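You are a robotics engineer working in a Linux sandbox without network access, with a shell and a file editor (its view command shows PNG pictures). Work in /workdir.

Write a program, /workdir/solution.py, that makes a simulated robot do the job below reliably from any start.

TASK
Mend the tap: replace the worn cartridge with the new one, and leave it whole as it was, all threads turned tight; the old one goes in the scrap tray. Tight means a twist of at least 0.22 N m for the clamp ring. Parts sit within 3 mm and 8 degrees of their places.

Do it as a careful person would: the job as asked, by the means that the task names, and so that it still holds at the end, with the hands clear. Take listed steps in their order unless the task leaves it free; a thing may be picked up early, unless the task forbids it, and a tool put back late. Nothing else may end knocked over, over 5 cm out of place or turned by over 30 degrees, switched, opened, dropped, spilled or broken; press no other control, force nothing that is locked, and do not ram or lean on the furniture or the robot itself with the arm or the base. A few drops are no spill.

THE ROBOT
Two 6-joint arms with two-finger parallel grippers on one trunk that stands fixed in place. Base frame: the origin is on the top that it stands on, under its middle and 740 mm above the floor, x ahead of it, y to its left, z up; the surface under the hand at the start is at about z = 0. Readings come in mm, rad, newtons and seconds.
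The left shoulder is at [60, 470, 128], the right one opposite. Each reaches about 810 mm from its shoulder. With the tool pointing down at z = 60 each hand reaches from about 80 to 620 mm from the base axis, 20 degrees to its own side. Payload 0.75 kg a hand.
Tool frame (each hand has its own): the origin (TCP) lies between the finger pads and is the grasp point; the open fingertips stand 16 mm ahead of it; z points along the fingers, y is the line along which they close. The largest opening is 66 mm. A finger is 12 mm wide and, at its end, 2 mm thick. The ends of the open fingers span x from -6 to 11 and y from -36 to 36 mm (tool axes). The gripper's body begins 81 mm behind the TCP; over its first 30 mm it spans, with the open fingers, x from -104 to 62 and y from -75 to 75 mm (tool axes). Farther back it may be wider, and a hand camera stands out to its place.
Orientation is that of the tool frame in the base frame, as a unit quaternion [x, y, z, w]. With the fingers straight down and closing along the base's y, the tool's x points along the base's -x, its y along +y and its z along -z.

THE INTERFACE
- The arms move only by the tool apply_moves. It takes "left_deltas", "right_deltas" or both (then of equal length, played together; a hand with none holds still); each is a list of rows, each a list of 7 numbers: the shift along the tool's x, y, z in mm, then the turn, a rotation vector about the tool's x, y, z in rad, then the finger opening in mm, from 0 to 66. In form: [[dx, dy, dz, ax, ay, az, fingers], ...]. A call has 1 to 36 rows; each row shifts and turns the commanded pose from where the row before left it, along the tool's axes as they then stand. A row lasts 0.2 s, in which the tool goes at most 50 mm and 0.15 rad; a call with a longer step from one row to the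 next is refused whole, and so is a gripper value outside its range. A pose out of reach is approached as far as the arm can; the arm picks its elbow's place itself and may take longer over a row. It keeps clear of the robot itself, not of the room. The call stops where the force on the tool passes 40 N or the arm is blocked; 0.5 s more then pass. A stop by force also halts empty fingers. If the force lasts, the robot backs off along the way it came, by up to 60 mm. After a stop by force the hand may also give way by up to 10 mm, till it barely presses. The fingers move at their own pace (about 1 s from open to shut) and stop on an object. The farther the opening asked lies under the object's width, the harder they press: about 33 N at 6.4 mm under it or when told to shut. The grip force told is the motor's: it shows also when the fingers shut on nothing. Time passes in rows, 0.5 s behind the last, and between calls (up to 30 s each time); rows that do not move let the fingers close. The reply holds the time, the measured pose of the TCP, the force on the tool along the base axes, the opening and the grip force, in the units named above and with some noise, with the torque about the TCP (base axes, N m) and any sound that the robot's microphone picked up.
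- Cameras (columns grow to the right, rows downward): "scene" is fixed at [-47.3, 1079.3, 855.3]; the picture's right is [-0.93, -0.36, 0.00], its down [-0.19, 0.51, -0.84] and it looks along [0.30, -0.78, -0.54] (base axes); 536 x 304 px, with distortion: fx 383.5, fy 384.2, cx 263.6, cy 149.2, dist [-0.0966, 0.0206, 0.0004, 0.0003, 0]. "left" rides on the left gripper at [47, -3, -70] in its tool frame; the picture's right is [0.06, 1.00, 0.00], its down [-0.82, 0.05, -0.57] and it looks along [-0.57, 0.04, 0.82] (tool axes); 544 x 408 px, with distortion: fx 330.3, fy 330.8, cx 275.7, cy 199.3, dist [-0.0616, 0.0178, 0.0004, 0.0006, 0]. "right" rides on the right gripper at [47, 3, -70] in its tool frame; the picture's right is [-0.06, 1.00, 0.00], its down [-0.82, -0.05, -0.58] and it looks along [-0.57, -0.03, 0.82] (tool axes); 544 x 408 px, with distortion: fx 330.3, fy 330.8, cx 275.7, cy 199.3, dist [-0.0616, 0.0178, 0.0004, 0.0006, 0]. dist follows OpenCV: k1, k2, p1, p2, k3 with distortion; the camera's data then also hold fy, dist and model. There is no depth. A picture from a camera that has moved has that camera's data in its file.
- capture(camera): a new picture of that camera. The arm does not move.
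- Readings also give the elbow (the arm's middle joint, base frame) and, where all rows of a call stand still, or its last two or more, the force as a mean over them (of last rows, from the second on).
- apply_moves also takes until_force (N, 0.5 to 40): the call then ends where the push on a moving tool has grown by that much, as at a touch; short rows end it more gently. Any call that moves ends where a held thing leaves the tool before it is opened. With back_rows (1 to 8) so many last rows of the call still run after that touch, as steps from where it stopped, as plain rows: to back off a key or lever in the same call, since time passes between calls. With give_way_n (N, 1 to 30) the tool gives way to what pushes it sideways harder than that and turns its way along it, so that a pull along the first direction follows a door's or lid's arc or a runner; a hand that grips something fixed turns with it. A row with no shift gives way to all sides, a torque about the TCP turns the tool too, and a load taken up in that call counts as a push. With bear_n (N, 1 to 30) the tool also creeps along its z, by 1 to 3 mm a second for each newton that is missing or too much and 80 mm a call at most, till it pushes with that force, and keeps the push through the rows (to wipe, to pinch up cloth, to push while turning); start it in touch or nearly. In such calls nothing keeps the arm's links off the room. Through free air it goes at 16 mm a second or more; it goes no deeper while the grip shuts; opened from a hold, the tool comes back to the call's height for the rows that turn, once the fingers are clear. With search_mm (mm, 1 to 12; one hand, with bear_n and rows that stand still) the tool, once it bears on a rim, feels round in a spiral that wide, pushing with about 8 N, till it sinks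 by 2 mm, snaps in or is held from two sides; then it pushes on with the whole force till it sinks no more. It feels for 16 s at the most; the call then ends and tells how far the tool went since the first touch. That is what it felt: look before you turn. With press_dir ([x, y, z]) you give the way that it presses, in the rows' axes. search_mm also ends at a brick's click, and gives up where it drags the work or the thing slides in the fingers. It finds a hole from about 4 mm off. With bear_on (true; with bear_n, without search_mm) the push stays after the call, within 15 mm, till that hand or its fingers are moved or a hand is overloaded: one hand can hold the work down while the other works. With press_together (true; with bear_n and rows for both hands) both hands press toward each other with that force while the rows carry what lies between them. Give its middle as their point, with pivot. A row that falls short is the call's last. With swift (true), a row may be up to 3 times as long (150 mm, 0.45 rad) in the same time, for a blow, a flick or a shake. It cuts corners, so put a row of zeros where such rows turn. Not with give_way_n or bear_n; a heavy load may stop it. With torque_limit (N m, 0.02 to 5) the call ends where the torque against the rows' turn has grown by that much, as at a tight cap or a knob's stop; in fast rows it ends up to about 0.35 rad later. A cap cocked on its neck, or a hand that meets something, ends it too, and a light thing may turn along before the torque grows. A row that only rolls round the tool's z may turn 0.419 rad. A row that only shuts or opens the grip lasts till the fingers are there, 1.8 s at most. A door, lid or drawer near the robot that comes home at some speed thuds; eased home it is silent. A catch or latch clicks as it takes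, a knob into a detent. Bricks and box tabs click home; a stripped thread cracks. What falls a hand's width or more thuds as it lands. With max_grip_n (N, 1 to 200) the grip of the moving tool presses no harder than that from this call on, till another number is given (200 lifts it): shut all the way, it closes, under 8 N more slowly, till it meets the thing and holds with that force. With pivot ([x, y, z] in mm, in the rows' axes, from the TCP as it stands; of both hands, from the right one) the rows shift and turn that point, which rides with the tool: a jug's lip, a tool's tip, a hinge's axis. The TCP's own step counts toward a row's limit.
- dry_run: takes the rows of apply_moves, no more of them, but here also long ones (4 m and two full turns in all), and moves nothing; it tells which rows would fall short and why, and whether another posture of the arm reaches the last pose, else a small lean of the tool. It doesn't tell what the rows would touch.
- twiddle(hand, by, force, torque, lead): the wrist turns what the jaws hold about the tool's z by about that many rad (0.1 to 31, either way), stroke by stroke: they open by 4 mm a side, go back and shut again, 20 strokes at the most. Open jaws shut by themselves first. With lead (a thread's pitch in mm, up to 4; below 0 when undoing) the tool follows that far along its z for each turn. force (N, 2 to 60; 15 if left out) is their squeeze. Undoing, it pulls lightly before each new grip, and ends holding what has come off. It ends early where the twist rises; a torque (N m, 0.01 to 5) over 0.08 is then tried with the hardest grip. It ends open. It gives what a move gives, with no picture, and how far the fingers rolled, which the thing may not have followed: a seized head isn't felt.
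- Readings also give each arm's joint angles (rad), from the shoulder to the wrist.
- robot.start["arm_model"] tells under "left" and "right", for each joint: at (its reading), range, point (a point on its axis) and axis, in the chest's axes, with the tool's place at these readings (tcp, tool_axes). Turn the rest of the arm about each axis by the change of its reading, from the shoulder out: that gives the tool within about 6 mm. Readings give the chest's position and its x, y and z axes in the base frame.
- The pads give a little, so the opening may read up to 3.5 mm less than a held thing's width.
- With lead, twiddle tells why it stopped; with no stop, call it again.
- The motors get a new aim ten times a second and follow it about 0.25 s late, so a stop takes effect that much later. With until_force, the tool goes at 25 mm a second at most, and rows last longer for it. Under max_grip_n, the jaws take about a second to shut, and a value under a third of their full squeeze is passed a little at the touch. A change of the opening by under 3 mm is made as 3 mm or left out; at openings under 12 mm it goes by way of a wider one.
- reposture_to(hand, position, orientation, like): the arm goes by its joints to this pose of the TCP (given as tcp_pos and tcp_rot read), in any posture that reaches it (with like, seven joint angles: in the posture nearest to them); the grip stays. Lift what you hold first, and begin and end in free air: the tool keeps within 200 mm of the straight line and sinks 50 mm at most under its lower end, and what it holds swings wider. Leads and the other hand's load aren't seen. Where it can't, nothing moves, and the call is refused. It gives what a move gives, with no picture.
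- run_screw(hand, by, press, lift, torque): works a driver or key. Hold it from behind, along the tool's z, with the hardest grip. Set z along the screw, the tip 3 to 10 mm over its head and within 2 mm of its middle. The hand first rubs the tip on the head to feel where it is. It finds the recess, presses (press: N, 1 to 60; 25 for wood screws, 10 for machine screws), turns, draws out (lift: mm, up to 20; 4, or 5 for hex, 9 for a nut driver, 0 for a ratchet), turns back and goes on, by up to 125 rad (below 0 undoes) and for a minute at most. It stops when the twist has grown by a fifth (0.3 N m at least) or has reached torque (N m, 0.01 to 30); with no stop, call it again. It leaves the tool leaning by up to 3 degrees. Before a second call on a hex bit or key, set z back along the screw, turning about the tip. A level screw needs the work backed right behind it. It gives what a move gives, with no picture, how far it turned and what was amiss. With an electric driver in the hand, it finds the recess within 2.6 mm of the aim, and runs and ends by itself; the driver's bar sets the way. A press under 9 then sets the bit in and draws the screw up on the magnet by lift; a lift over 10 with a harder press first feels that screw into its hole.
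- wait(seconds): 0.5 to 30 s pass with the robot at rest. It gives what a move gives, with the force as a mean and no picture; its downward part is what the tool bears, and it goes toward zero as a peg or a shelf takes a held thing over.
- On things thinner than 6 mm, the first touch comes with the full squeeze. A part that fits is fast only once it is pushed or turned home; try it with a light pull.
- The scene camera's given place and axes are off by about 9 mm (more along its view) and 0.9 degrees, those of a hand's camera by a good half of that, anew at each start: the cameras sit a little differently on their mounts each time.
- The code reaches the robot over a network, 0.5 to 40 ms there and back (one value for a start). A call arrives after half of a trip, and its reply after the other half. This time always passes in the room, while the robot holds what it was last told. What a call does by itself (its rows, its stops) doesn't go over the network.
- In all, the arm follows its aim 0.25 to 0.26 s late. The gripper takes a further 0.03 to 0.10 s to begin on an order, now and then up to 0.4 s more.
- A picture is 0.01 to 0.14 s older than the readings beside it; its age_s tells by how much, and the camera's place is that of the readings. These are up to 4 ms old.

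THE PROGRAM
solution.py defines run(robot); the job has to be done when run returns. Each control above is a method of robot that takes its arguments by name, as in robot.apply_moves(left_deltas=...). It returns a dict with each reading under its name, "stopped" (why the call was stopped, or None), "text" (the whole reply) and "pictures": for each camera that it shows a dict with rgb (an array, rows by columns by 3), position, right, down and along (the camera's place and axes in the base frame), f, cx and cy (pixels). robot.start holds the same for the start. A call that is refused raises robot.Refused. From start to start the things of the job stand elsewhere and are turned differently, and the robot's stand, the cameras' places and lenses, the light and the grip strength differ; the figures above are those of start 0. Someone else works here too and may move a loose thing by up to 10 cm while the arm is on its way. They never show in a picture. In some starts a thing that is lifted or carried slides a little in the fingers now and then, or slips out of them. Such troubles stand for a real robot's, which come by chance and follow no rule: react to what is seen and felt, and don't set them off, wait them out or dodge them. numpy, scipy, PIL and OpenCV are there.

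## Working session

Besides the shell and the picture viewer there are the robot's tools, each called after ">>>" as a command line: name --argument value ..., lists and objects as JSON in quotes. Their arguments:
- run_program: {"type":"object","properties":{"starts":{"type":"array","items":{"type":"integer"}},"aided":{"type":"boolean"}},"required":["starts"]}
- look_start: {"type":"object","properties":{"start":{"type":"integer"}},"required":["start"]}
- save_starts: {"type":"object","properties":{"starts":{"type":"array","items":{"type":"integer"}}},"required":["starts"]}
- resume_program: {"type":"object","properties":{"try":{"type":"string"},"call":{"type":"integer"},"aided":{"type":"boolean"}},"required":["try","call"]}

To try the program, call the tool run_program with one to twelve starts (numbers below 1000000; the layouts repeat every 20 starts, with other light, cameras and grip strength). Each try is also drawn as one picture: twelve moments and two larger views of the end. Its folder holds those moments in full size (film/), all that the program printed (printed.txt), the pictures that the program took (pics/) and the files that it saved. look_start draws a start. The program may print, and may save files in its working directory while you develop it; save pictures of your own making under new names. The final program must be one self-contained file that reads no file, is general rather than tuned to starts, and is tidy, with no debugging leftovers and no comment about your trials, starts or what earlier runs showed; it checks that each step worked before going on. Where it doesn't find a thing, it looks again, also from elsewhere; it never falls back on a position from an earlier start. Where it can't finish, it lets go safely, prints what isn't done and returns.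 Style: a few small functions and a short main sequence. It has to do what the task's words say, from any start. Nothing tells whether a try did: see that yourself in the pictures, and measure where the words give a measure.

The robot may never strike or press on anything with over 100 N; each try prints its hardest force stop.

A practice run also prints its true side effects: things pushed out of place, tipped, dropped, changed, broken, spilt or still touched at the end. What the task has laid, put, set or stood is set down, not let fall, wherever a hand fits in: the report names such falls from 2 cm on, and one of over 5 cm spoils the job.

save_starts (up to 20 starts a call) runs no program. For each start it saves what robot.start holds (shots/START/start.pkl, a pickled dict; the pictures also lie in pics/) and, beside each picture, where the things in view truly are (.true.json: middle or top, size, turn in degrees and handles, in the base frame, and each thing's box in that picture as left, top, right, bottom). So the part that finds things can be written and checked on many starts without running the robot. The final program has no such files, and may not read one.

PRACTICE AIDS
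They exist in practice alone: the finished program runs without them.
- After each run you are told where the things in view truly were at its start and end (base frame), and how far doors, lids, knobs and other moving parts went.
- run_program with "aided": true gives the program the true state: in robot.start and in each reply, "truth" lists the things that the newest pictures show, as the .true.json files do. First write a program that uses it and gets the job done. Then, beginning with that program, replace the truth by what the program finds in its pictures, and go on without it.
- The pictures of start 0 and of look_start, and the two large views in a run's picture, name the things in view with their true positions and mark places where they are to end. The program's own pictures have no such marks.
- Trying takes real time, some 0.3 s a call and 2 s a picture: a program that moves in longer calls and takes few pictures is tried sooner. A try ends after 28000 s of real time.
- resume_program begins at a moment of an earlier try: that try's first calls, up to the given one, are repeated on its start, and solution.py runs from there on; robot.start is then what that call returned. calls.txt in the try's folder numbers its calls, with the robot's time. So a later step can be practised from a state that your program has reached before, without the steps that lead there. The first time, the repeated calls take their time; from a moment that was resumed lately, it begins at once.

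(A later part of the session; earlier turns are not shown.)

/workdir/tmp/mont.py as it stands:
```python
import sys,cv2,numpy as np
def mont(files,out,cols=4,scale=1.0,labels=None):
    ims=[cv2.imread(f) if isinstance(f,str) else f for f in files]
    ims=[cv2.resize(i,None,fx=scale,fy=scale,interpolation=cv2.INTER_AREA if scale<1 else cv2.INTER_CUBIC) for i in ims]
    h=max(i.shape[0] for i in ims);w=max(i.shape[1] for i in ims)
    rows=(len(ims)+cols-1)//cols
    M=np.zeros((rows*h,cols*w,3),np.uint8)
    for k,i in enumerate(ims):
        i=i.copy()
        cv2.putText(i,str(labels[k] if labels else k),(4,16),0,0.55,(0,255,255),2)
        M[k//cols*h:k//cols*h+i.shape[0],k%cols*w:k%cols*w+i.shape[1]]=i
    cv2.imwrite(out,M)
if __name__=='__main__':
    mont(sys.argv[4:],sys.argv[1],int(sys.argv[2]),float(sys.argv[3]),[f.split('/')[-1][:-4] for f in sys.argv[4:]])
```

>>> run_program --starts '[50000,51021,52042,53063,54084,55105,56126,57147,58168,59189,60210,61231]'

```text
start 50000: the program ran to its end; ended at 724 s after 452 calls; force stops 0; side effects: none; picture: runs/074_start50000/film.png
truly, at the start (base frame, mm): new cartridge middle [324.0, -30.0, 33.0], turned 45.0 degrees; tap lever middle [320.0, 100.0, 157.0], turned -90.0 degrees; chrome shroud middle [350.0, 100.0, 115.0], turned -90.0 degrees; scrap tray top [197.0, -61.0, 4.0], turned -176.0 degrees; scrap tray middle [197.0, -61.0, 13.0], turned -176.0 degrees; leaflet middle [562.0, 222.0, 133.0], turned -95.0 degrees
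truly, at the end (base frame, mm): tap lever middle [320.0, 100.0, 157.0], turned -90.0 degrees; chrome shroud middle [350.0, 100.0, 115.0], turned -91.0 degrees; worn cartridge middle [198.0, -64.0, 37.0], turned -88.0 degrees; scrap tray top [197.0, -61.0, 4.0], turned -176.0 degrees; scrap tray middle [197.0, -61.0, 13.0], turned -176.0 degrees; leaflet middle [562.0, 222.0, 133.0], turned -95.0 degrees
The tap is mended.

start 51021: the program ran to its end; ended at 726 s after 457 calls; force stops 0; side effects: none; picture: runs/074_start51021/film.png
truly, at the start (base frame, mm): new cartridge middle [292.0, -30.0, 33.0], turned 141.0 degrees; tap lever middle [270.0, 100.0, 157.0], turned -90.0 degrees; chrome shroud middle [300.0, 100.0, 115.0], turned -90.0 degrees; scrap tray top [145.0, -19.0, 4.0], turned -69.0 degrees; leaflet middle [630.0, 228.0, 133.0], turned -93.0 degrees; scrap tray middle [145.0, -19.0, 13.0], turned -69.0 degrees
truly, at the end (base frame, mm): tap lever middle [270.0, 100.0, 158.0], turned -90.0 degrees; chrome shroud middle [300.0, 100.0, 115.0], turned -91.0 degrees; worn cartridge middle [146.0, -17.0, 37.0], turned -89.0 degrees; scrap tray top [145.0, -19.0, 4.0], turned -69.0 degrees; scrap tray middle [145.0, -19.0, 13.0], turned -69.0 degrees
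Trying again: the new cartridge is slipping from the fingers.
The tap is mended.

start 52042: the program ran to its end; ended at 724 s after 447 calls; force stops 0; side effects: none; picture: runs/074_start52042/film.png
truly, at the start (base frame, mm): new cartridge middle [171.0, -132.0, 33.0], turned 35.0 degrees; tap lever middle [170.0, 0.0, 157.0], turned -90.0 degrees; chrome shroud middle [200.0, 0.0, 115.0], turned -90.0 degrees; scrap tray top [117.0, -246.0, 4.0], turned 43.0 degrees; leaflet middle [474.0, 275.0, 133.0], turned -77.0 degrees; scrap tray middle [117.0, -246.0, 13.0], turned 43.0 degrees
truly, at the end (base frame, mm): tap lever middle [170.0, 0.0, 157.0], turned -89.0 degrees; chrome shroud middle [200.0, 0.0, 115.0], turned -90.0 degrees; worn cartridge middle [118.0, -247.0, 37.0], turned -90.0 degrees; scrap tray top [117.0, -246.0, 4.0], turned 43.0 degrees; scrap tray middle [117.0, -246.0, 13.0], turned 43.0 degrees; leaflet middle [474.0, 275.0, 133.0], turned -77.0 degrees
The tap is mended.

start 53063: the program ran to its end; ended at 750 s after 454 calls; force stops 0; side effects: none; picture: runs/074_start53063/film.png
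truly, at the start (base frame, mm): new cartridge middle [306.0, -58.0, 33.0], turned 61.0 degrees; tap lever middle [320.0, 100.0, 157.0], turned -90.0 degrees; chrome shroud middle [350.0, 100.0, 115.0], turned -90.0 degrees; scrap tray top [186.0, -111.0, 4.0], turned 44.0 degrees; scrap tray middle [186.0, -111.0, 13.0], turned 44.0 degrees; leaflet middle [567.0, 270.0, 133.0], turned -79.0 degrees
truly, at the end (base frame, mm): tap lever middle [320.0, 99.0, 158.0], turned -88.0 degrees; chrome shroud middle [350.0, 100.0, 115.0], turned -91.0 degrees; worn cartridge middle [186.0, -113.0, 37.0], turned -90.0 degrees; scrap tray top [186.0, -111.0, 4.0], turned 44.0 degrees; scrap tray middle [186.0, -111.0, 13.0], turned 44.0 degrees; leaflet middle [567.0, 270.0, 133.0], turned -79.0 degrees
The tap is mended.

start 54084: the program ran to its end; ended at 710 s after 444 calls; force stops 0; side effects: none; picture: runs/074_start54084/film.png
truly, at the start (base frame, mm): new cartridge middle [386.0, -22.0, 33.0], turned -117.0 degrees; tap lever middle [170.0, 100.0, 157.0], turned -90.0 degrees; chrome shroud middle [200.0, 100.0, 115.0], turned -90.0 degrees; scrap tray top [179.0, -80.0, 4.0], turned 32.0 degrees; leaflet middle [408.0, 370.0, 133.0], turned -99.0 degrees; scrap tray middle [179.0, -80.0, 13.0], turned 32.0 degrees
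truly, at the end (base frame, mm): tap lever middle [170.0, 100.0, 157.0], turned -90.0 degrees; chrome shroud middle [200.0, 100.0, 115.0], turned -90.0 degrees; worn cartridge middle [182.0, -83.0, 37.0], turned -91.0 degrees; scrap tray top [179.0, -80.0, 4.0], turned 32.0 degrees; leaflet middle [408.0, 370.0, 133.0], turned -99.0 degrees; scrap tray middle [179.0, -80.0, 13.0], turned 32.0 degrees
The tap is mended.

start 55105: the program ran to its end; ended at 687 s after 416 calls; force stops 0; side effects: none; picture: runs/074_start55105/film.png
truly, at the start (base frame, mm): new cartridge middle [224.0, 34.0, 33.0], turned -104.0 degrees; tap lever middle [320.0, 100.0, 157.0], turned -90.0 degrees; chrome shroud middle [350.0, 100.0, 115.0], turned -90.0 degrees; scrap tray top [322.0, -135.0, 4.0], turned 174.0 degrees; scrap tray middle [322.0, -135.0, 13.0], turned 174.0 degrees; leaflet middle [604.0, 371.0, 133.0], turned -96.0 degrees
truly, at the end (base frame, mm): tap lever middle [320.0, 100.0, 157.0], turned -90.0 degrees; chrome shroud middle [350.0, 100.0, 115.0], turned -90.0 degrees; worn cartridge middle [321.0, -137.0, 37.0], turned -119.0 degrees; scrap tray top [322.0, -135.0, 4.0], turned 174.0 degrees; scrap tray middle [322.0, -135.0, 13.0], turned 174.0 degrees
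The tap is mended.

start 56126: the program ran to its end; ended at 713 s after 438 calls; force stops 0; side effects: none; picture: runs/074_start56126/film.png
truly, at the start (base frame, mm): new cartridge middle [121.0, -149.0, 33.0], turned 149.0 degrees; tap lever middle [270.0, 100.0, 157.0], turned -90.0 degrees; chrome shroud middle [300.0, 100.0, 115.0], turned -90.0 degrees; scrap tray top [253.0, -135.0, 4.0], turned 100.0 degrees; leaflet middle [596.0, 342.0, 133.0], turned -77.0 degrees
truly, at the end (base frame, mm): tap lever middle [270.0, 100.0, 158.0], turned -91.0 degrees; chrome shroud middle [300.0, 100.0, 115.0], turned -90.0 degrees; worn cartridge middle [252.0, -141.0, 37.0], turned -90.0 degrees; scrap tray top [253.0, -135.0, 4.0], turned 100.0 degrees; scrap tray middle [253.0, -135.0, 13.0], turned 100.0 degrees; leaflet middle [596.0, 342.0, 133.0], turned -77.0 degrees
The tap is mended.

start 57147: the program ran to its end; ended at 718 s after 442 calls; force stops 0; side effects: none; picture: runs/074_start57147/film.png
truly, at the start (base frame, mm): new cartridge middle [218.0, -82.0, 33.0], turned -178.0 degrees; tap lever middle [220.0, 100.0, 157.0], turned -90.0 degrees; chrome shroud middle [250.0, 100.0, 115.0], turned -90.0 degrees; scrap tray top [257.0, -230.0, 4.0], turned -122.0 degrees; leaflet middle [486.0, 223.0, 133.0], turned -109.0 degrees; scrap tray middle [257.0, -230.0, 13.0], turned -122.0 degrees
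truly, at the end (base frame, mm): tap lever middle [220.0, 100.0, 157.0], turned -90.0 degrees; chrome shroud middle [250.0, 100.0, 115.0], turned -90.0 degrees; worn cartridge middle [253.0, -233.0, 37.0], turned -120.0 degrees; scrap tray top [257.0, -230.0, 4.0], turned -122.0 degrees; scrap tray middle [257.0, -230.0, 13.0], turned -122.0 degrees; leaflet middle [486.0, 223.0, 133.0], turned -109.0 degrees
The tap is mended.

start 58168: the program ran to its end; ended at 806 s after 469 calls; force stops 0; side effects: none; picture: runs/074_start58168/film.png
truly, at the start (base frame, mm): new cartridge middle [285.0, -36.0, 33.0], turned 162.0 degrees; tap lever middle [220.0, 100.0, 157.0], turned -90.0 degrees; chrome shroud middle [250.0, 100.0, 115.0], turned -90.0 degrees; scrap tray top [137.0, -86.0, 4.0], turned 25.0 degrees; leaflet middle [480.0, 394.0, 133.0], turned -82.0 degrees; scrap tray middle [137.0, -86.0, 13.0], turned 25.0 degrees
truly, at the end (base frame, mm): tap lever middle [220.0, 100.0, 157.0], turned -90.0 degrees; chrome shroud middle [250.0, 100.0, 115.0], turned -92.0 degrees; worn cartridge middle [140.0, -89.0, 37.0], turned -90.0 degrees; scrap tray top [137.0, -86.0, 4.0], turned 25.0 degrees; scrap tray middle [137.0, -86.0, 13.0], turned 25.0 degrees; leaflet middle [480.0, 394.0, 133.0], turned -82.0 degrees
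Trying again: the shroud is no longer where it was.
The tap is mended.

start 59189: the program ran to its end; ended at 708 s after 431 calls; force stops 0; side effects: none; picture: runs/074_start59189/film.png
truly, at the start (base frame, mm): new cartridge middle [172.0, -9.0, 33.0], turned 156.0 degrees; tap lever middle [320.0, 100.0, 157.0], turned -90.0 degrees; chrome shroud middle [350.0, 100.0, 115.0], turned -90.0 degrees; scrap tray top [293.0, -173.0, 4.0], turned 176.0 degrees; scrap tray middle [293.0, -173.0, 13.0], turned 176.0 degrees
truly, at the end (base frame, mm): tap lever middle [320.0, 100.0, 157.0], turned -89.0 degrees; chrome shroud middle [350.0, 100.0, 115.0], turned -90.0 degrees; worn cartridge middle [292.0, -174.0, 37.0], turned -89.0 degrees; scrap tray top [293.0, -173.0, 4.0], turned 176.0 degrees; scrap tray middle [293.0, -173.0, 13.0], turned 176.0 degrees
The tap is mended.

start 60210: the program ran to its end; ended at 677 s after 417 calls; force stops 0; side effects: none; picture: runs/074_start60210/film.png
truly, at the start (base frame, mm): new cartridge middle [245.0, -16.0, 33.0], turned -164.0 degrees; tap lever middle [220.0, 100.0, 157.0], turned -90.0 degrees; chrome shroud middle [250.0, 100.0, 115.0], turned -90.0 degrees; scrap tray top [156.0, -208.0, 4.0], turned -62.0 degrees; leaflet middle [547.0, 250.0, 133.0], turned -94.0 degrees; scrap tray middle [156.0, -208.0, 13.0], turned -62.0 degrees
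truly, at the end (base frame, mm): tap lever middle [220.0, 100.0, 157.0], turned -90.0 degrees; chrome shroud middle [250.0, 100.0, 115.0], turned -90.0 degrees; worn cartridge middle [157.0, -208.0, 37.0], turned -90.0 degrees; scrap tray top [156.0, -208.0, 4.0], turned -62.0 degrees; scrap tray middle [156.0, -208.0, 13.0], turned -62.0 degrees; leaflet middle [547.0, 250.0, 133.0], turned -94.0 degrees
The tap is mended.

start 61231: the program ran to its end; ended at 744 s after 461 calls; force stops 0; side effects: none; picture: runs/074_start61231/film.png
truly, at the start (base frame, mm): new cartridge middle [207.0, -163.0, 33.0], turned 180.0 degrees; tap lever middle [170.0, 0.0, 157.0], turned -90.0 degrees; chrome shroud middle [200.0, 0.0, 115.0], turned -90.0 degrees; scrap tray top [39.0, -234.0, 4.0], turned 12.0 degrees; leaflet middle [390.0, 172.0, 133.0], turned -86.0 degrees; scrap tray middle [39.0, -234.0, 13.0], turned 12.0 degrees
truly, at the end (base frame, mm): tap lever middle [170.0, 0.0, 157.0], turned -90.0 degrees; chrome shroud middle [200.0, 0.0, 115.0], turned -90.0 degrees; worn cartridge middle [41.0, -237.0, 37.0], turned -60.0 degrees; scrap tray top [39.0, -234.0, 4.0], turned 12.0 degrees; leaflet middle [390.0, 172.0, 133.0], turned -86.0 degrees; scrap tray middle [39.0, -234.0, 13.0], turned 12.0 degrees
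The tap is mended.
```

View /workdir/runs/074_start51021/film.png

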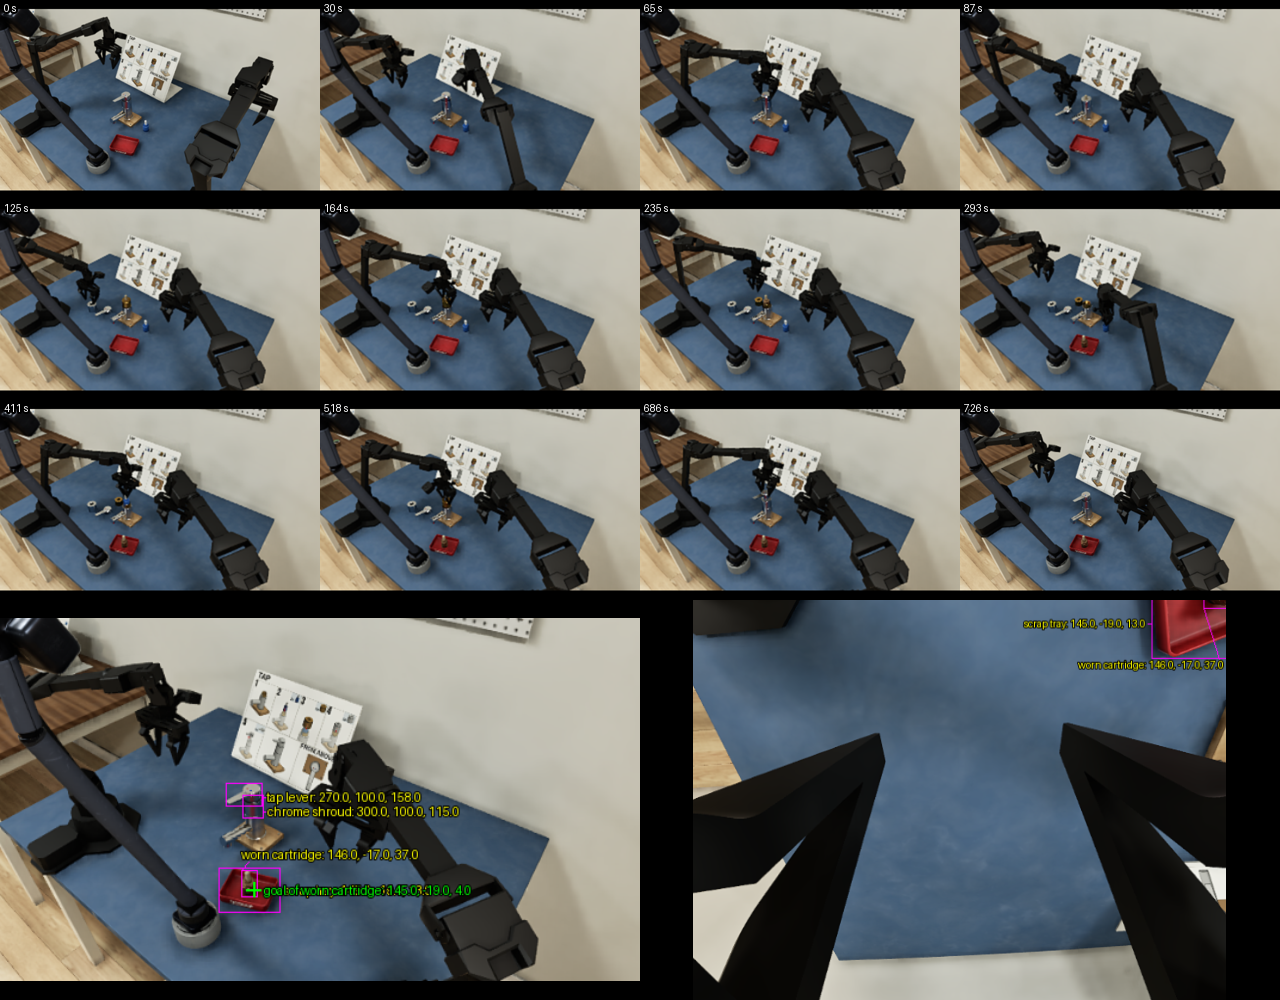

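>>> run_program --starts '[62252,63273,64294,65315,66336,67357,68378,69399,70402,71425,72448,73471]'

```text
start 62252: the program ran to its end; ended at 663 s after 415 calls; force stops 0; side effects: none; picture: runs/075_start62252/film.png
truly, at the start (base frame, mm): new cartridge middle [72.0, 73.0, 33.0], turned -47.0 degrees; tap lever middle [270.0, 100.0, 157.0], turned -90.0 degrees; chrome shroud middle [300.0, 100.0, 115.0], turned -90.0 degrees; scrap tray top [166.0, -187.0, 4.0], turned -70.0 degrees; leaflet middle [466.0, 373.0, 133.0], turned -82.0 degrees; scrap tray middle [166.0, -187.0, 13.0], turned -70.0 degrees
truly, at the end (base frame, mm): tap lever middle [270.0, 100.0, 157.0], turned -89.0 degrees; chrome shroud middle [300.0, 100.0, 115.0], turned -90.0 degrees; worn cartridge middle [166.0, -187.0, 37.0], turned -91.0 degrees; scrap tray top [166.0, -187.0, 4.0], turned -70.0 degrees; scrap tray middle [166.0, -187.0, 13.0], turned -70.0 degrees; leaflet middle [466.0, 373.0, 133.0], turned -82.0 degrees
The tap is mended.

start 63273: the program ran to its end; ended at 704 s after 433 calls; force stops 0; side effects: none; picture: runs/075_start63273/film.png
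truly, at the start (base frame, mm): new cartridge middle [275.0, 117.0, 33.0], turned 7.0 degrees; tap lever middle [270.0, 0.0, 157.0], turned -90.0 degrees; chrome shroud middle [300.0, 0.0, 115.0], turned -90.0 degrees; scrap tray top [193.0, -197.0, 4.0], turned -51.0 degrees; scrap tray middle [193.0, -197.0, 13.0], turned -51.0 degrees; leaflet middle [547.0, 147.0, 133.0], turned -97.0 degrees
truly, at the end (base frame, mm): tap lever middle [270.0, 0.0, 157.0], turned -90.0 degrees; chrome shroud middle [300.0, 0.0, 115.0], turned -91.0 degrees; worn cartridge middle [194.0, -199.0, 37.0], turned -90.0 degrees; scrap tray top [193.0, -197.0, 4.0], turned -51.0 degrees; scrap tray middle [193.0, -197.0, 13.0], turned -51.0 degrees; leaflet middle [547.0, 147.0, 133.0], turned -97.0 degrees
Trying again: the ring is slipping from the fingers.
The tap is mended.

start 64294: the program ran to its end; ended at 762 s after 455 calls; force stops 0; side effects: none; picture: runs/075_start64294/film.png
truly, at the start (base frame, mm): new cartridge middle [137.0, -153.0, 33.0], turned 92.0 degrees; tap lever middle [220.0, 100.0, 157.0], turned -90.0 degrees; chrome shroud middle [250.0, 100.0, 115.0], turned -90.0 degrees; scrap tray top [272.0, -130.0, 4.0], turned -54.0 degrees; leaflet middle [390.0, 371.0, 133.0], turned -73.0 degrees; scrap tray middle [272.0, -130.0, 13.0], turned -54.0 degrees
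truly, at the end (base frame, mm): tap lever middle [220.0, 100.0, 157.0], turned -90.0 degrees; chrome shroud middle [250.0, 100.0, 115.0], turned -92.0 degrees; worn cartridge middle [272.0, -133.0, 37.0], turned -90.0 degrees; scrap tray top [272.0, -130.0, 4.0], turned -54.0 degrees; leaflet middle [390.0, 371.0, 133.0], turned -73.0 degrees; scrap tray middle [272.0, -130.0, 13.0], turned -54.0 degrees
Trying again: the ring is no longer where it was.
The tap is mended.

start 65315: the program ran to its end; ended at 692 s after 438 calls; force stops 0; side effects: none; picture: runs/075_start65315/film.png
truly, at the start (base frame, mm): new cartridge middle [245.0, -54.0, 33.0], turned -175.0 degrees; tap lever middle [220.0, 100.0, 157.0], turned -90.0 degrees; chrome shroud middle [250.0, 100.0, 115.0], turned -90.0 degrees; scrap tray top [89.0, -135.0, 4.0], turned -100.0 degrees; leaflet middle [448.0, 249.0, 133.0], turned -91.0 degrees; scrap tray middle [89.0, -135.0, 13.0], turned -100.0 degrees
truly, at the end (base frame, mm): tap lever middle [220.0, 100.0, 158.0], turned -90.0 degrees; chrome shroud middle [250.0, 100.0, 115.0], turned -90.0 degrees; worn cartridge middle [91.0, -136.0, 37.0], turned -59.0 degrees; scrap tray top [89.0, -135.0, 4.0], turned -100.0 degrees; leaflet middle [448.0, 249.0, 133.0], turned -91.0 degrees; scrap tray middle [89.0, -135.0, 13.0], turned -100.0 degrees
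The tap is mended.

start 66336: the program ran to its end; ended at 724 s after 449 calls; force stops 0; side effects: none; picture: runs/075_start66336/film.png
truly, at the start (base frame, mm): new cartridge middle [153.0, -130.0, 33.0], turned -9.0 degrees; tap lever middle [320.0, 100.0, 157.0], turned -90.0 degrees; chrome shroud middle [350.0, 100.0, 115.0], turned -90.0 degrees; scrap tray top [297.0, -129.0, 4.0], turned -146.0 degrees; scrap tray middle [297.0, -129.0, 13.0], turned -146.0 degrees; leaflet middle [527.0, 296.0, 133.0], turned -93.0 degrees
truly, at the end (base frame, mm): tap lever middle [320.0, 100.0, 157.0], turned -89.0 degrees; chrome shroud middle [350.0, 100.0, 115.0], turned -90.0 degrees; worn cartridge middle [298.0, -129.0, 37.0], turned -90.0 degrees; scrap tray top [297.0, -129.0, 4.0], turned -146.0 degrees; scrap tray middle [297.0, -129.0, 13.0], turned -146.0 degrees; leaflet middle [527.0, 296.0, 133.0], turned -93.0 degrees
The tap is mended.

start 67357: the program ran to its end; ended at 718 s after 452 calls; force stops 0; side effects: none; picture: runs/075_start67357/film.png
truly, at the start (base frame, mm): new cartridge middle [140.0, -182.0, 33.0], turned -96.0 degrees; tap lever middle [220.0, 50.0, 157.0], turned -90.0 degrees; chrome shroud middle [250.0, 50.0, 115.0], turned -90.0 degrees; scrap tray top [292.0, -161.0, 4.0], turned -64.0 degrees; scrap tray middle [292.0, -161.0, 13.0], turned -64.0 degrees; leaflet middle [528.0, 250.0, 133.0], turned -105.0 degrees
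truly, at the end (base frame, mm): tap lever middle [220.0, 50.0, 157.0], turned -89.0 degrees; chrome shroud middle [250.0, 50.0, 115.0], turned -90.0 degrees; worn cartridge middle [286.0, -159.0, 37.0], turned -89.0 degrees; scrap tray top [292.0, -161.0, 4.0], turned -64.0 degrees; scrap tray middle [292.0, -161.0, 13.0], turned -64.0 degrees; leaflet middle [528.0, 250.0, 133.0], turned -105.0 degrees
The tap is mended.

start 68378: the program ran to its end; ended at 690 s after 418 calls; force stops 0; side effects: none; picture: runs/075_start68378/film.png
truly, at the start (base frame, mm): new cartridge middle [251.0, -19.0, 33.0], turned -36.0 degrees; tap lever middle [220.0, 100.0, 157.0], turned -90.0 degrees; chrome shroud middle [250.0, 100.0, 115.0], turned -90.0 degrees; scrap tray top [186.0, -130.0, 4.0], turned -59.0 degrees; leaflet middle [470.0, 373.0, 133.0], turned -77.0 degrees
truly, at the end (base frame, mm): tap lever middle [220.0, 100.0, 157.0], turned -90.0 degrees; chrome shroud middle [250.0, 100.0, 115.0], turned -89.0 degrees; worn cartridge middle [190.0, -133.0, 37.0], turned -89.0 degrees; scrap tray top [186.0, -130.0, 4.0], turned -59.0 degrees; scrap tray middle [186.0, -130.0, 13.0], turned -59.0 degrees; leaflet middle [470.0, 373.0, 133.0], turned -77.0 degrees
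The tap is mended.

start 69399: the program ran to its end; ended at 757 s after 465 calls; force stops 0; side effects: none; picture: runs/075_start69399/film.png
truly, at the start (base frame, mm): new cartridge middle [293.0, -78.0, 33.0], turned 125.0 degrees; tap lever middle [270.0, 100.0, 157.0], turned -90.0 degrees; chrome shroud middle [300.0, 100.0, 115.0], turned -90.0 degrees; scrap tray top [143.0, -126.0, 4.0], turned -53.0 degrees; scrap tray middle [143.0, -126.0, 13.0], turned -53.0 degrees; leaflet middle [565.0, 325.0, 133.0], turned -86.0 degrees
truly, at the end (base frame, mm): tap lever middle [270.0, 100.0, 157.0], turned -89.0 degrees; chrome shroud middle [300.0, 100.0, 115.0], turned -90.0 degrees; worn cartridge middle [141.0, -131.0, 37.0], turned -90.0 degrees; scrap tray top [143.0, -126.0, 4.0], turned -53.0 degrees; scrap tray middle [143.0, -126.0, 13.0], turned -53.0 degrees; leaflet middle [565.0, 325.0, 133.0], turned -86.0 degrees
The tap is mended.

start 70402: the program ran to its end; ended at 753 s after 457 calls; force stops 0; side effects: none; picture: runs/075_start70402/film.png
truly, at the start (base frame, mm): new cartridge middle [171.0, -132.0, 33.0], turned 35.0 degrees; tap lever middle [170.0, 0.0, 157.0], turned -90.0 degrees; chrome shroud middle [200.0, 0.0, 115.0], turned -90.0 degrees; scrap tray top [117.0, -246.0, 4.0], turned 43.0 degrees; leaflet middle [474.0, 275.0, 133.0], turned -77.0 degrees; scrap tray middle [117.0, -246.0, 13.0], turned 43.0 degrees
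truly, at the end (base frame, mm): tap lever middle [170.0, 0.0, 157.0], turned -90.0 degrees; chrome shroud middle [200.0, 0.0, 115.0], turned -90.0 degrees; worn cartridge middle [118.0, -247.0, 37.0], turned -91.0 degrees; scrap tray top [117.0, -246.0, 4.0], turned 43.0 degrees; scrap tray middle [117.0, -246.0, 13.0], turned 43.0 degrees; leaflet middle [474.0, 275.0, 133.0], turned -77.0 degrees
The tap is mended.

start 71425: the program ran to its end; ended at 668 s after 411 calls; force stops 0; side effects: none; picture: runs/075_start71425/film.png
truly, at the start (base frame, mm): new cartridge middle [224.0, 34.0, 33.0], turned -104.0 degrees; tap lever middle [320.0, 100.0, 157.0], turned -90.0 degrees; chrome shroud middle [350.0, 100.0, 115.0], turned -90.0 degrees; scrap tray top [322.0, -135.0, 4.0], turned 174.0 degrees; scrap tray middle [322.0, -135.0, 13.0], turned 174.0 degrees; leaflet middle [604.0, 371.0, 133.0], turned -96.0 degrees
truly, at the end (base frame, mm): tap lever middle [320.0, 100.0, 157.0], turned -91.0 degrees; chrome shroud middle [350.0, 100.0, 115.0], turned -91.0 degrees; worn cartridge middle [320.0, -138.0, 37.0], turned -90.0 degrees; scrap tray top [322.0, -135.0, 4.0], turned 174.0 degrees; scrap tray middle [322.0, -135.0, 13.0], turned 174.0 degrees
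The tap is mended.

start 72448: the program ran to its end; ended at 773 s after 475 calls; force stops 0; side effects: none; picture: runs/075_start72448/film.png
truly, at the start (base frame, mm): new cartridge middle [285.0, -36.0, 33.0], turned 162.0 degrees; tap lever middle [220.0, 100.0, 157.0], turned -90.0 degrees; chrome shroud middle [250.0, 100.0, 115.0], turned -90.0 degrees; scrap tray top [137.0, -86.0, 4.0], turned 25.0 degrees; leaflet middle [480.0, 394.0, 133.0], turned -82.0 degrees
truly, at the end (base frame, mm): tap lever middle [220.0, 100.0, 157.0], turned -90.0 degrees; chrome shroud middle [250.0, 100.0, 115.0], turned -92.0 degrees; worn cartridge middle [138.0, -88.0, 37.0], turned -90.0 degrees; scrap tray top [137.0, -86.0, 4.0], turned 25.0 degrees; scrap tray middle [137.0, -86.0, 13.0], turned 25.0 degrees; leaflet middle [480.0, 394.0, 133.0], turned -82.0 degrees
Trying again: the worn cartridge is slipping from the fingers.
The tap is mended.

start 73471: the program ran to its end; ended at 739 s after 460 calls; force stops 0; side effects: none; picture: runs/075_start73471/film.png
truly, at the start (base frame, mm): new cartridge middle [207.0, -163.0, 33.0], turned 180.0 degrees; tap lever middle [170.0, 0.0, 157.0], turned -90.0 degrees; chrome shroud middle [200.0, 0.0, 115.0], turned -90.0 degrees; scrap tray top [39.0, -234.0, 4.0], turned 12.0 degrees; leaflet middle [390.0, 172.0, 133.0], turned -86.0 degrees; scrap tray middle [39.0, -234.0, 13.0], turned 12.0 degrees
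truly, at the end (base frame, mm): tap lever middle [170.0, 0.0, 157.0], turned -90.0 degrees; chrome shroud middle [200.0, 0.0, 115.0], turned -90.0 degrees; worn cartridge middle [39.0, -237.0, 37.0], turned -62.0 degrees; scrap tray top [39.0, -234.0, 4.0], turned 12.0 degrees; leaflet middle [390.0, 172.0, 133.0], turned -86.0 degrees; scrap tray middle [39.0, -234.0, 13.0], turned 12.0 degrees
The tap is mended.
```

```bash
cd /workdir && cmp solution.py tmp/solution_074.py && echo same; ls runs | tail -3; grep -c . runs/07[45]_*/printed.txt | grep -v ':1$'; ls runs/075_start63273 | head; ls runs/075_start63273/pics | wc -l; sed -n '1,6p;150,156p' runs/075_start63273/calls.txt | cut -c1-260; cat tmp/mq.py; for r in 074_start51021 075_start63273 075_start72448; do echo == $r; grep -n -i 'thud\|left the\|slip\|leaves' runs/$r/calls.txt | cut -c1-260; done
```

```text
same
075_start71425
075_start72448
075_start73471
runs/074_start51021/printed.txt:2
runs/074_start58168/printed.txt:2
runs/075_start63273/printed.txt:2
runs/075_start64294/printed.txt:2
runs/075_start72448/printed.txt:2
calls.txt
film
film.png
pics
printed.txt
solution.py
204
1 1.8 s apply_moves
2 1.8 s capture
3 3.6 s apply_moves
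4 3.6 s capture
5 3.7 s capture
6 5.5 s apply_moves
150 220.9 s capture
151 222.2 s apply_moves
152 222.9 s apply_moves
153 225.0 s apply_moves
154 227.3 s apply_moves
155 229.8 s apply_moves
156 232.3 s apply_moves
import sys,glob,os,cv2
sys.path.insert(0,'/workdir/tmp')
from mont import mont
# mq.py cols scale run first last   (runs without log.pkl)
d='/workdir/runs/'+sys.argv[3]
calls=[int(l.split()[0]) for l in open(d+'/calls.txt') if l.strip().endswith('capture')]
files=sorted([f for f in glob.glob(d+'/pics/*.png') if not os.path.basename(f).startswith('000_')],key=lambda f:int(os.path.basename(f).split('_')[0]))
assert len(files)==len(calls),(len(files),len(calls))
sel=[(c,f) for c,f in zip(calls,files) if int(sys.argv[4])<=c<=int(sys.argv[5])]
mont([cv2.imread(f) for c,f in sel],'/workdir/tmp/a.png',int(sys.argv[1]),float(sys.argv[2]),[str(c) for c,f in sel])
print(len(sel))
== 074_start51021
== 075_start63273
== 075_start72448
```

```bash
cd /workdir && python3 tmp/mq.py 10 .33 075_start63273 110 380 && cp tmp/a.png tmp/a1.png && python3 tmp/mq.py 8 .4 075_start72448 160 270 && cp tmp/a.png tmp/a2.png && python3 tmp/mq.py 8 .4 074_start51021 205 310 && cp tmp/a.png tmp/a3.png
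```

```text
53
31
26
```

View /workdir/tmp/a1.png

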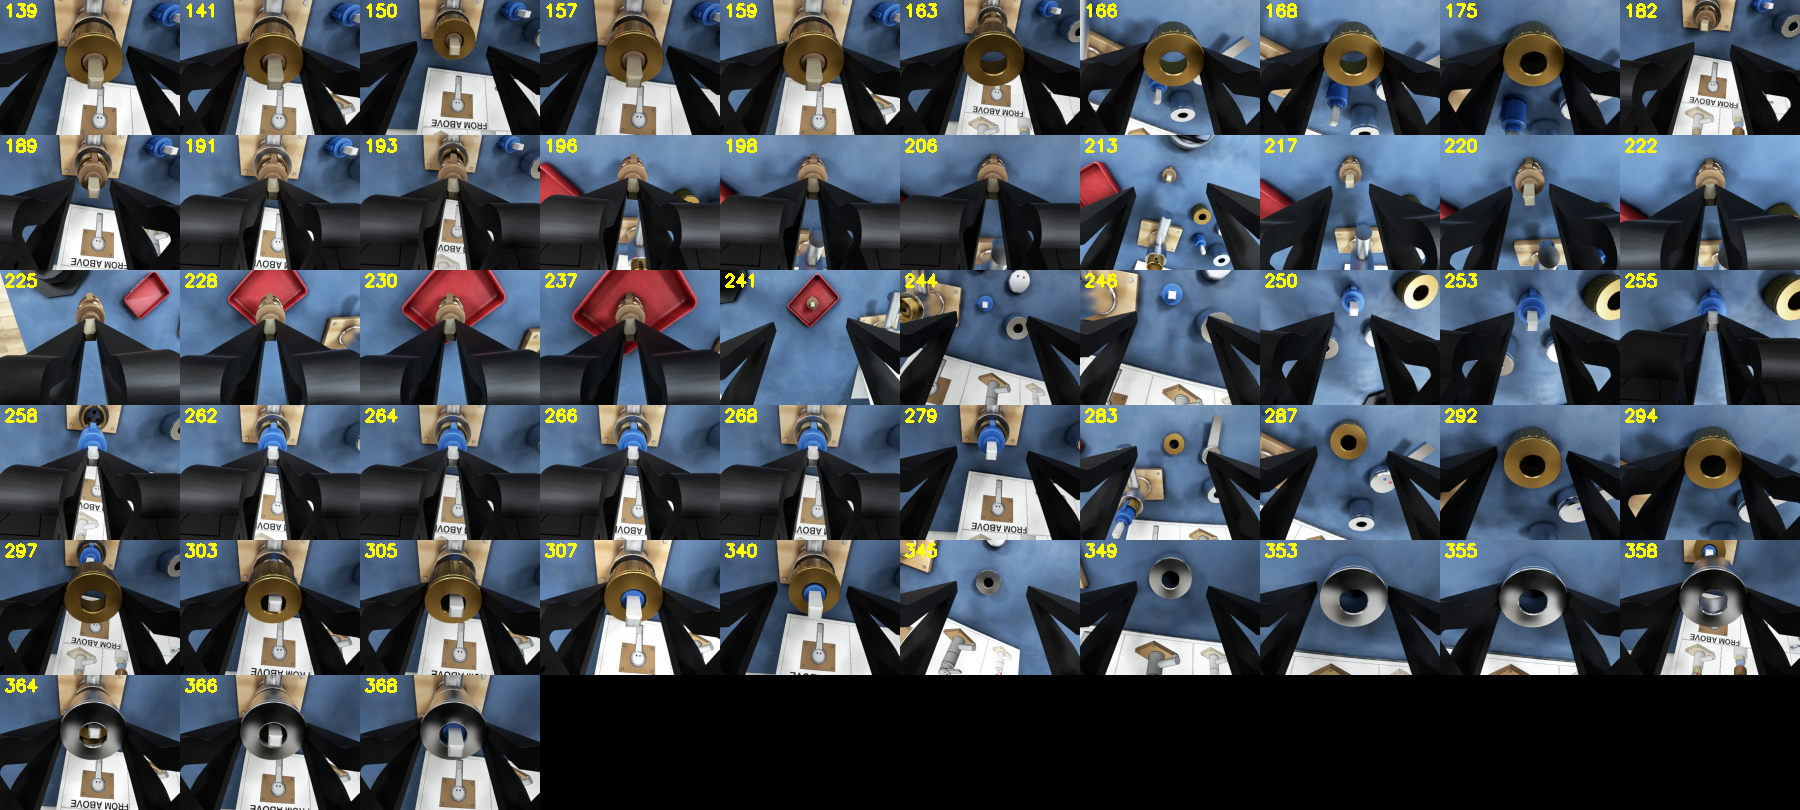

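View /workdir/tmp/a2.png

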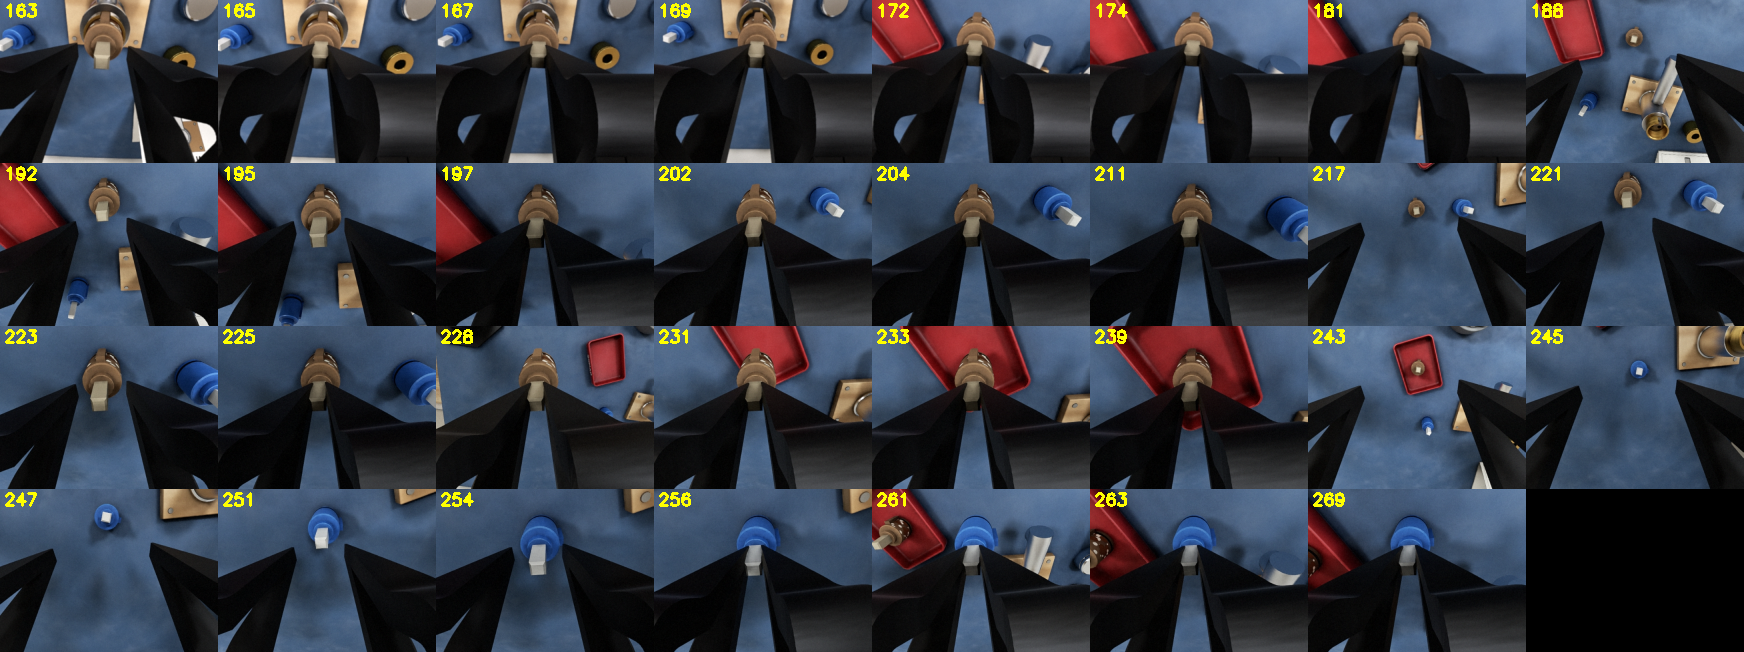

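View /workdir/tmp/a3.png

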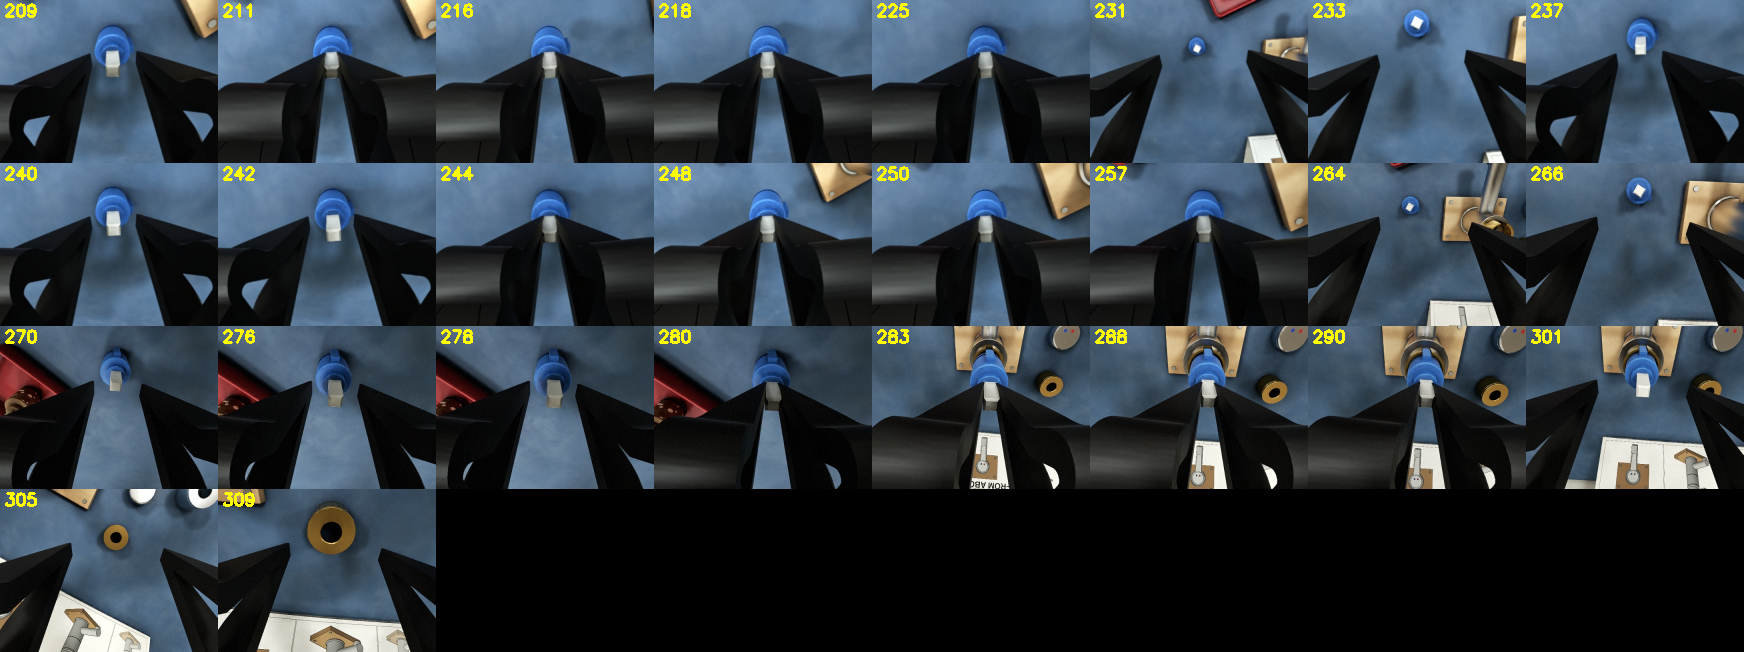

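```bash
cd /workdir && python3 tmp/mq.py 8 .4 074_start58168 340 410 && cp tmp/a.png tmp/a1.png && python3 tmp/mq.py 8 .4 075_start64294 275 335 && cp tmp/a.png tmp/a2.png
```

```text
15
15
```

View /workdir/tmp/a1.png

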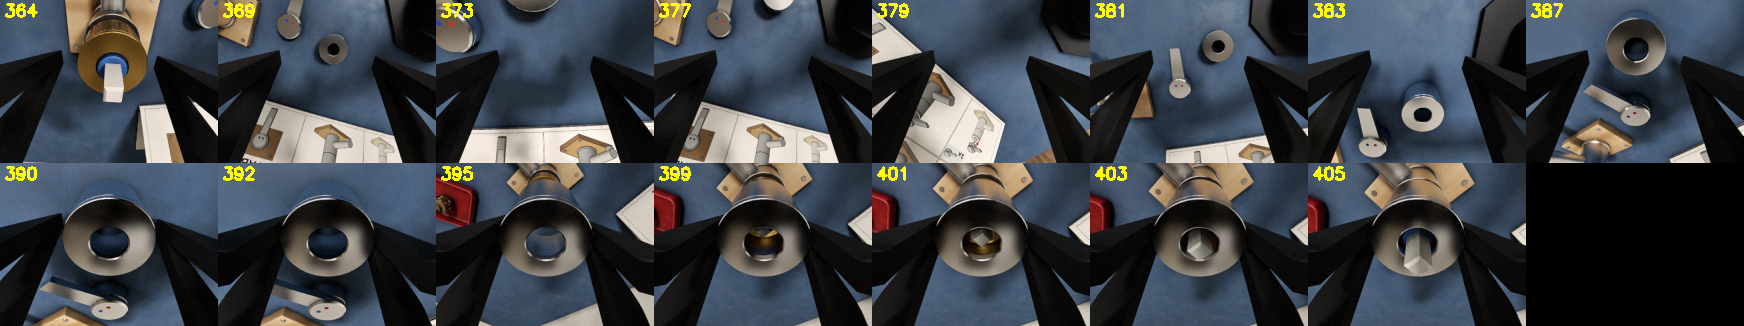

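View /workdir/tmp/a2.png

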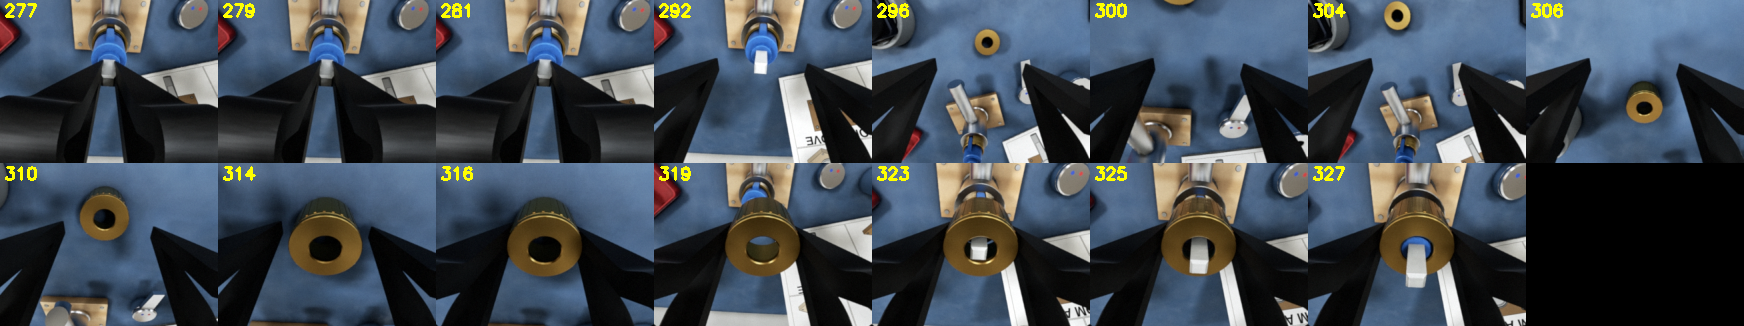

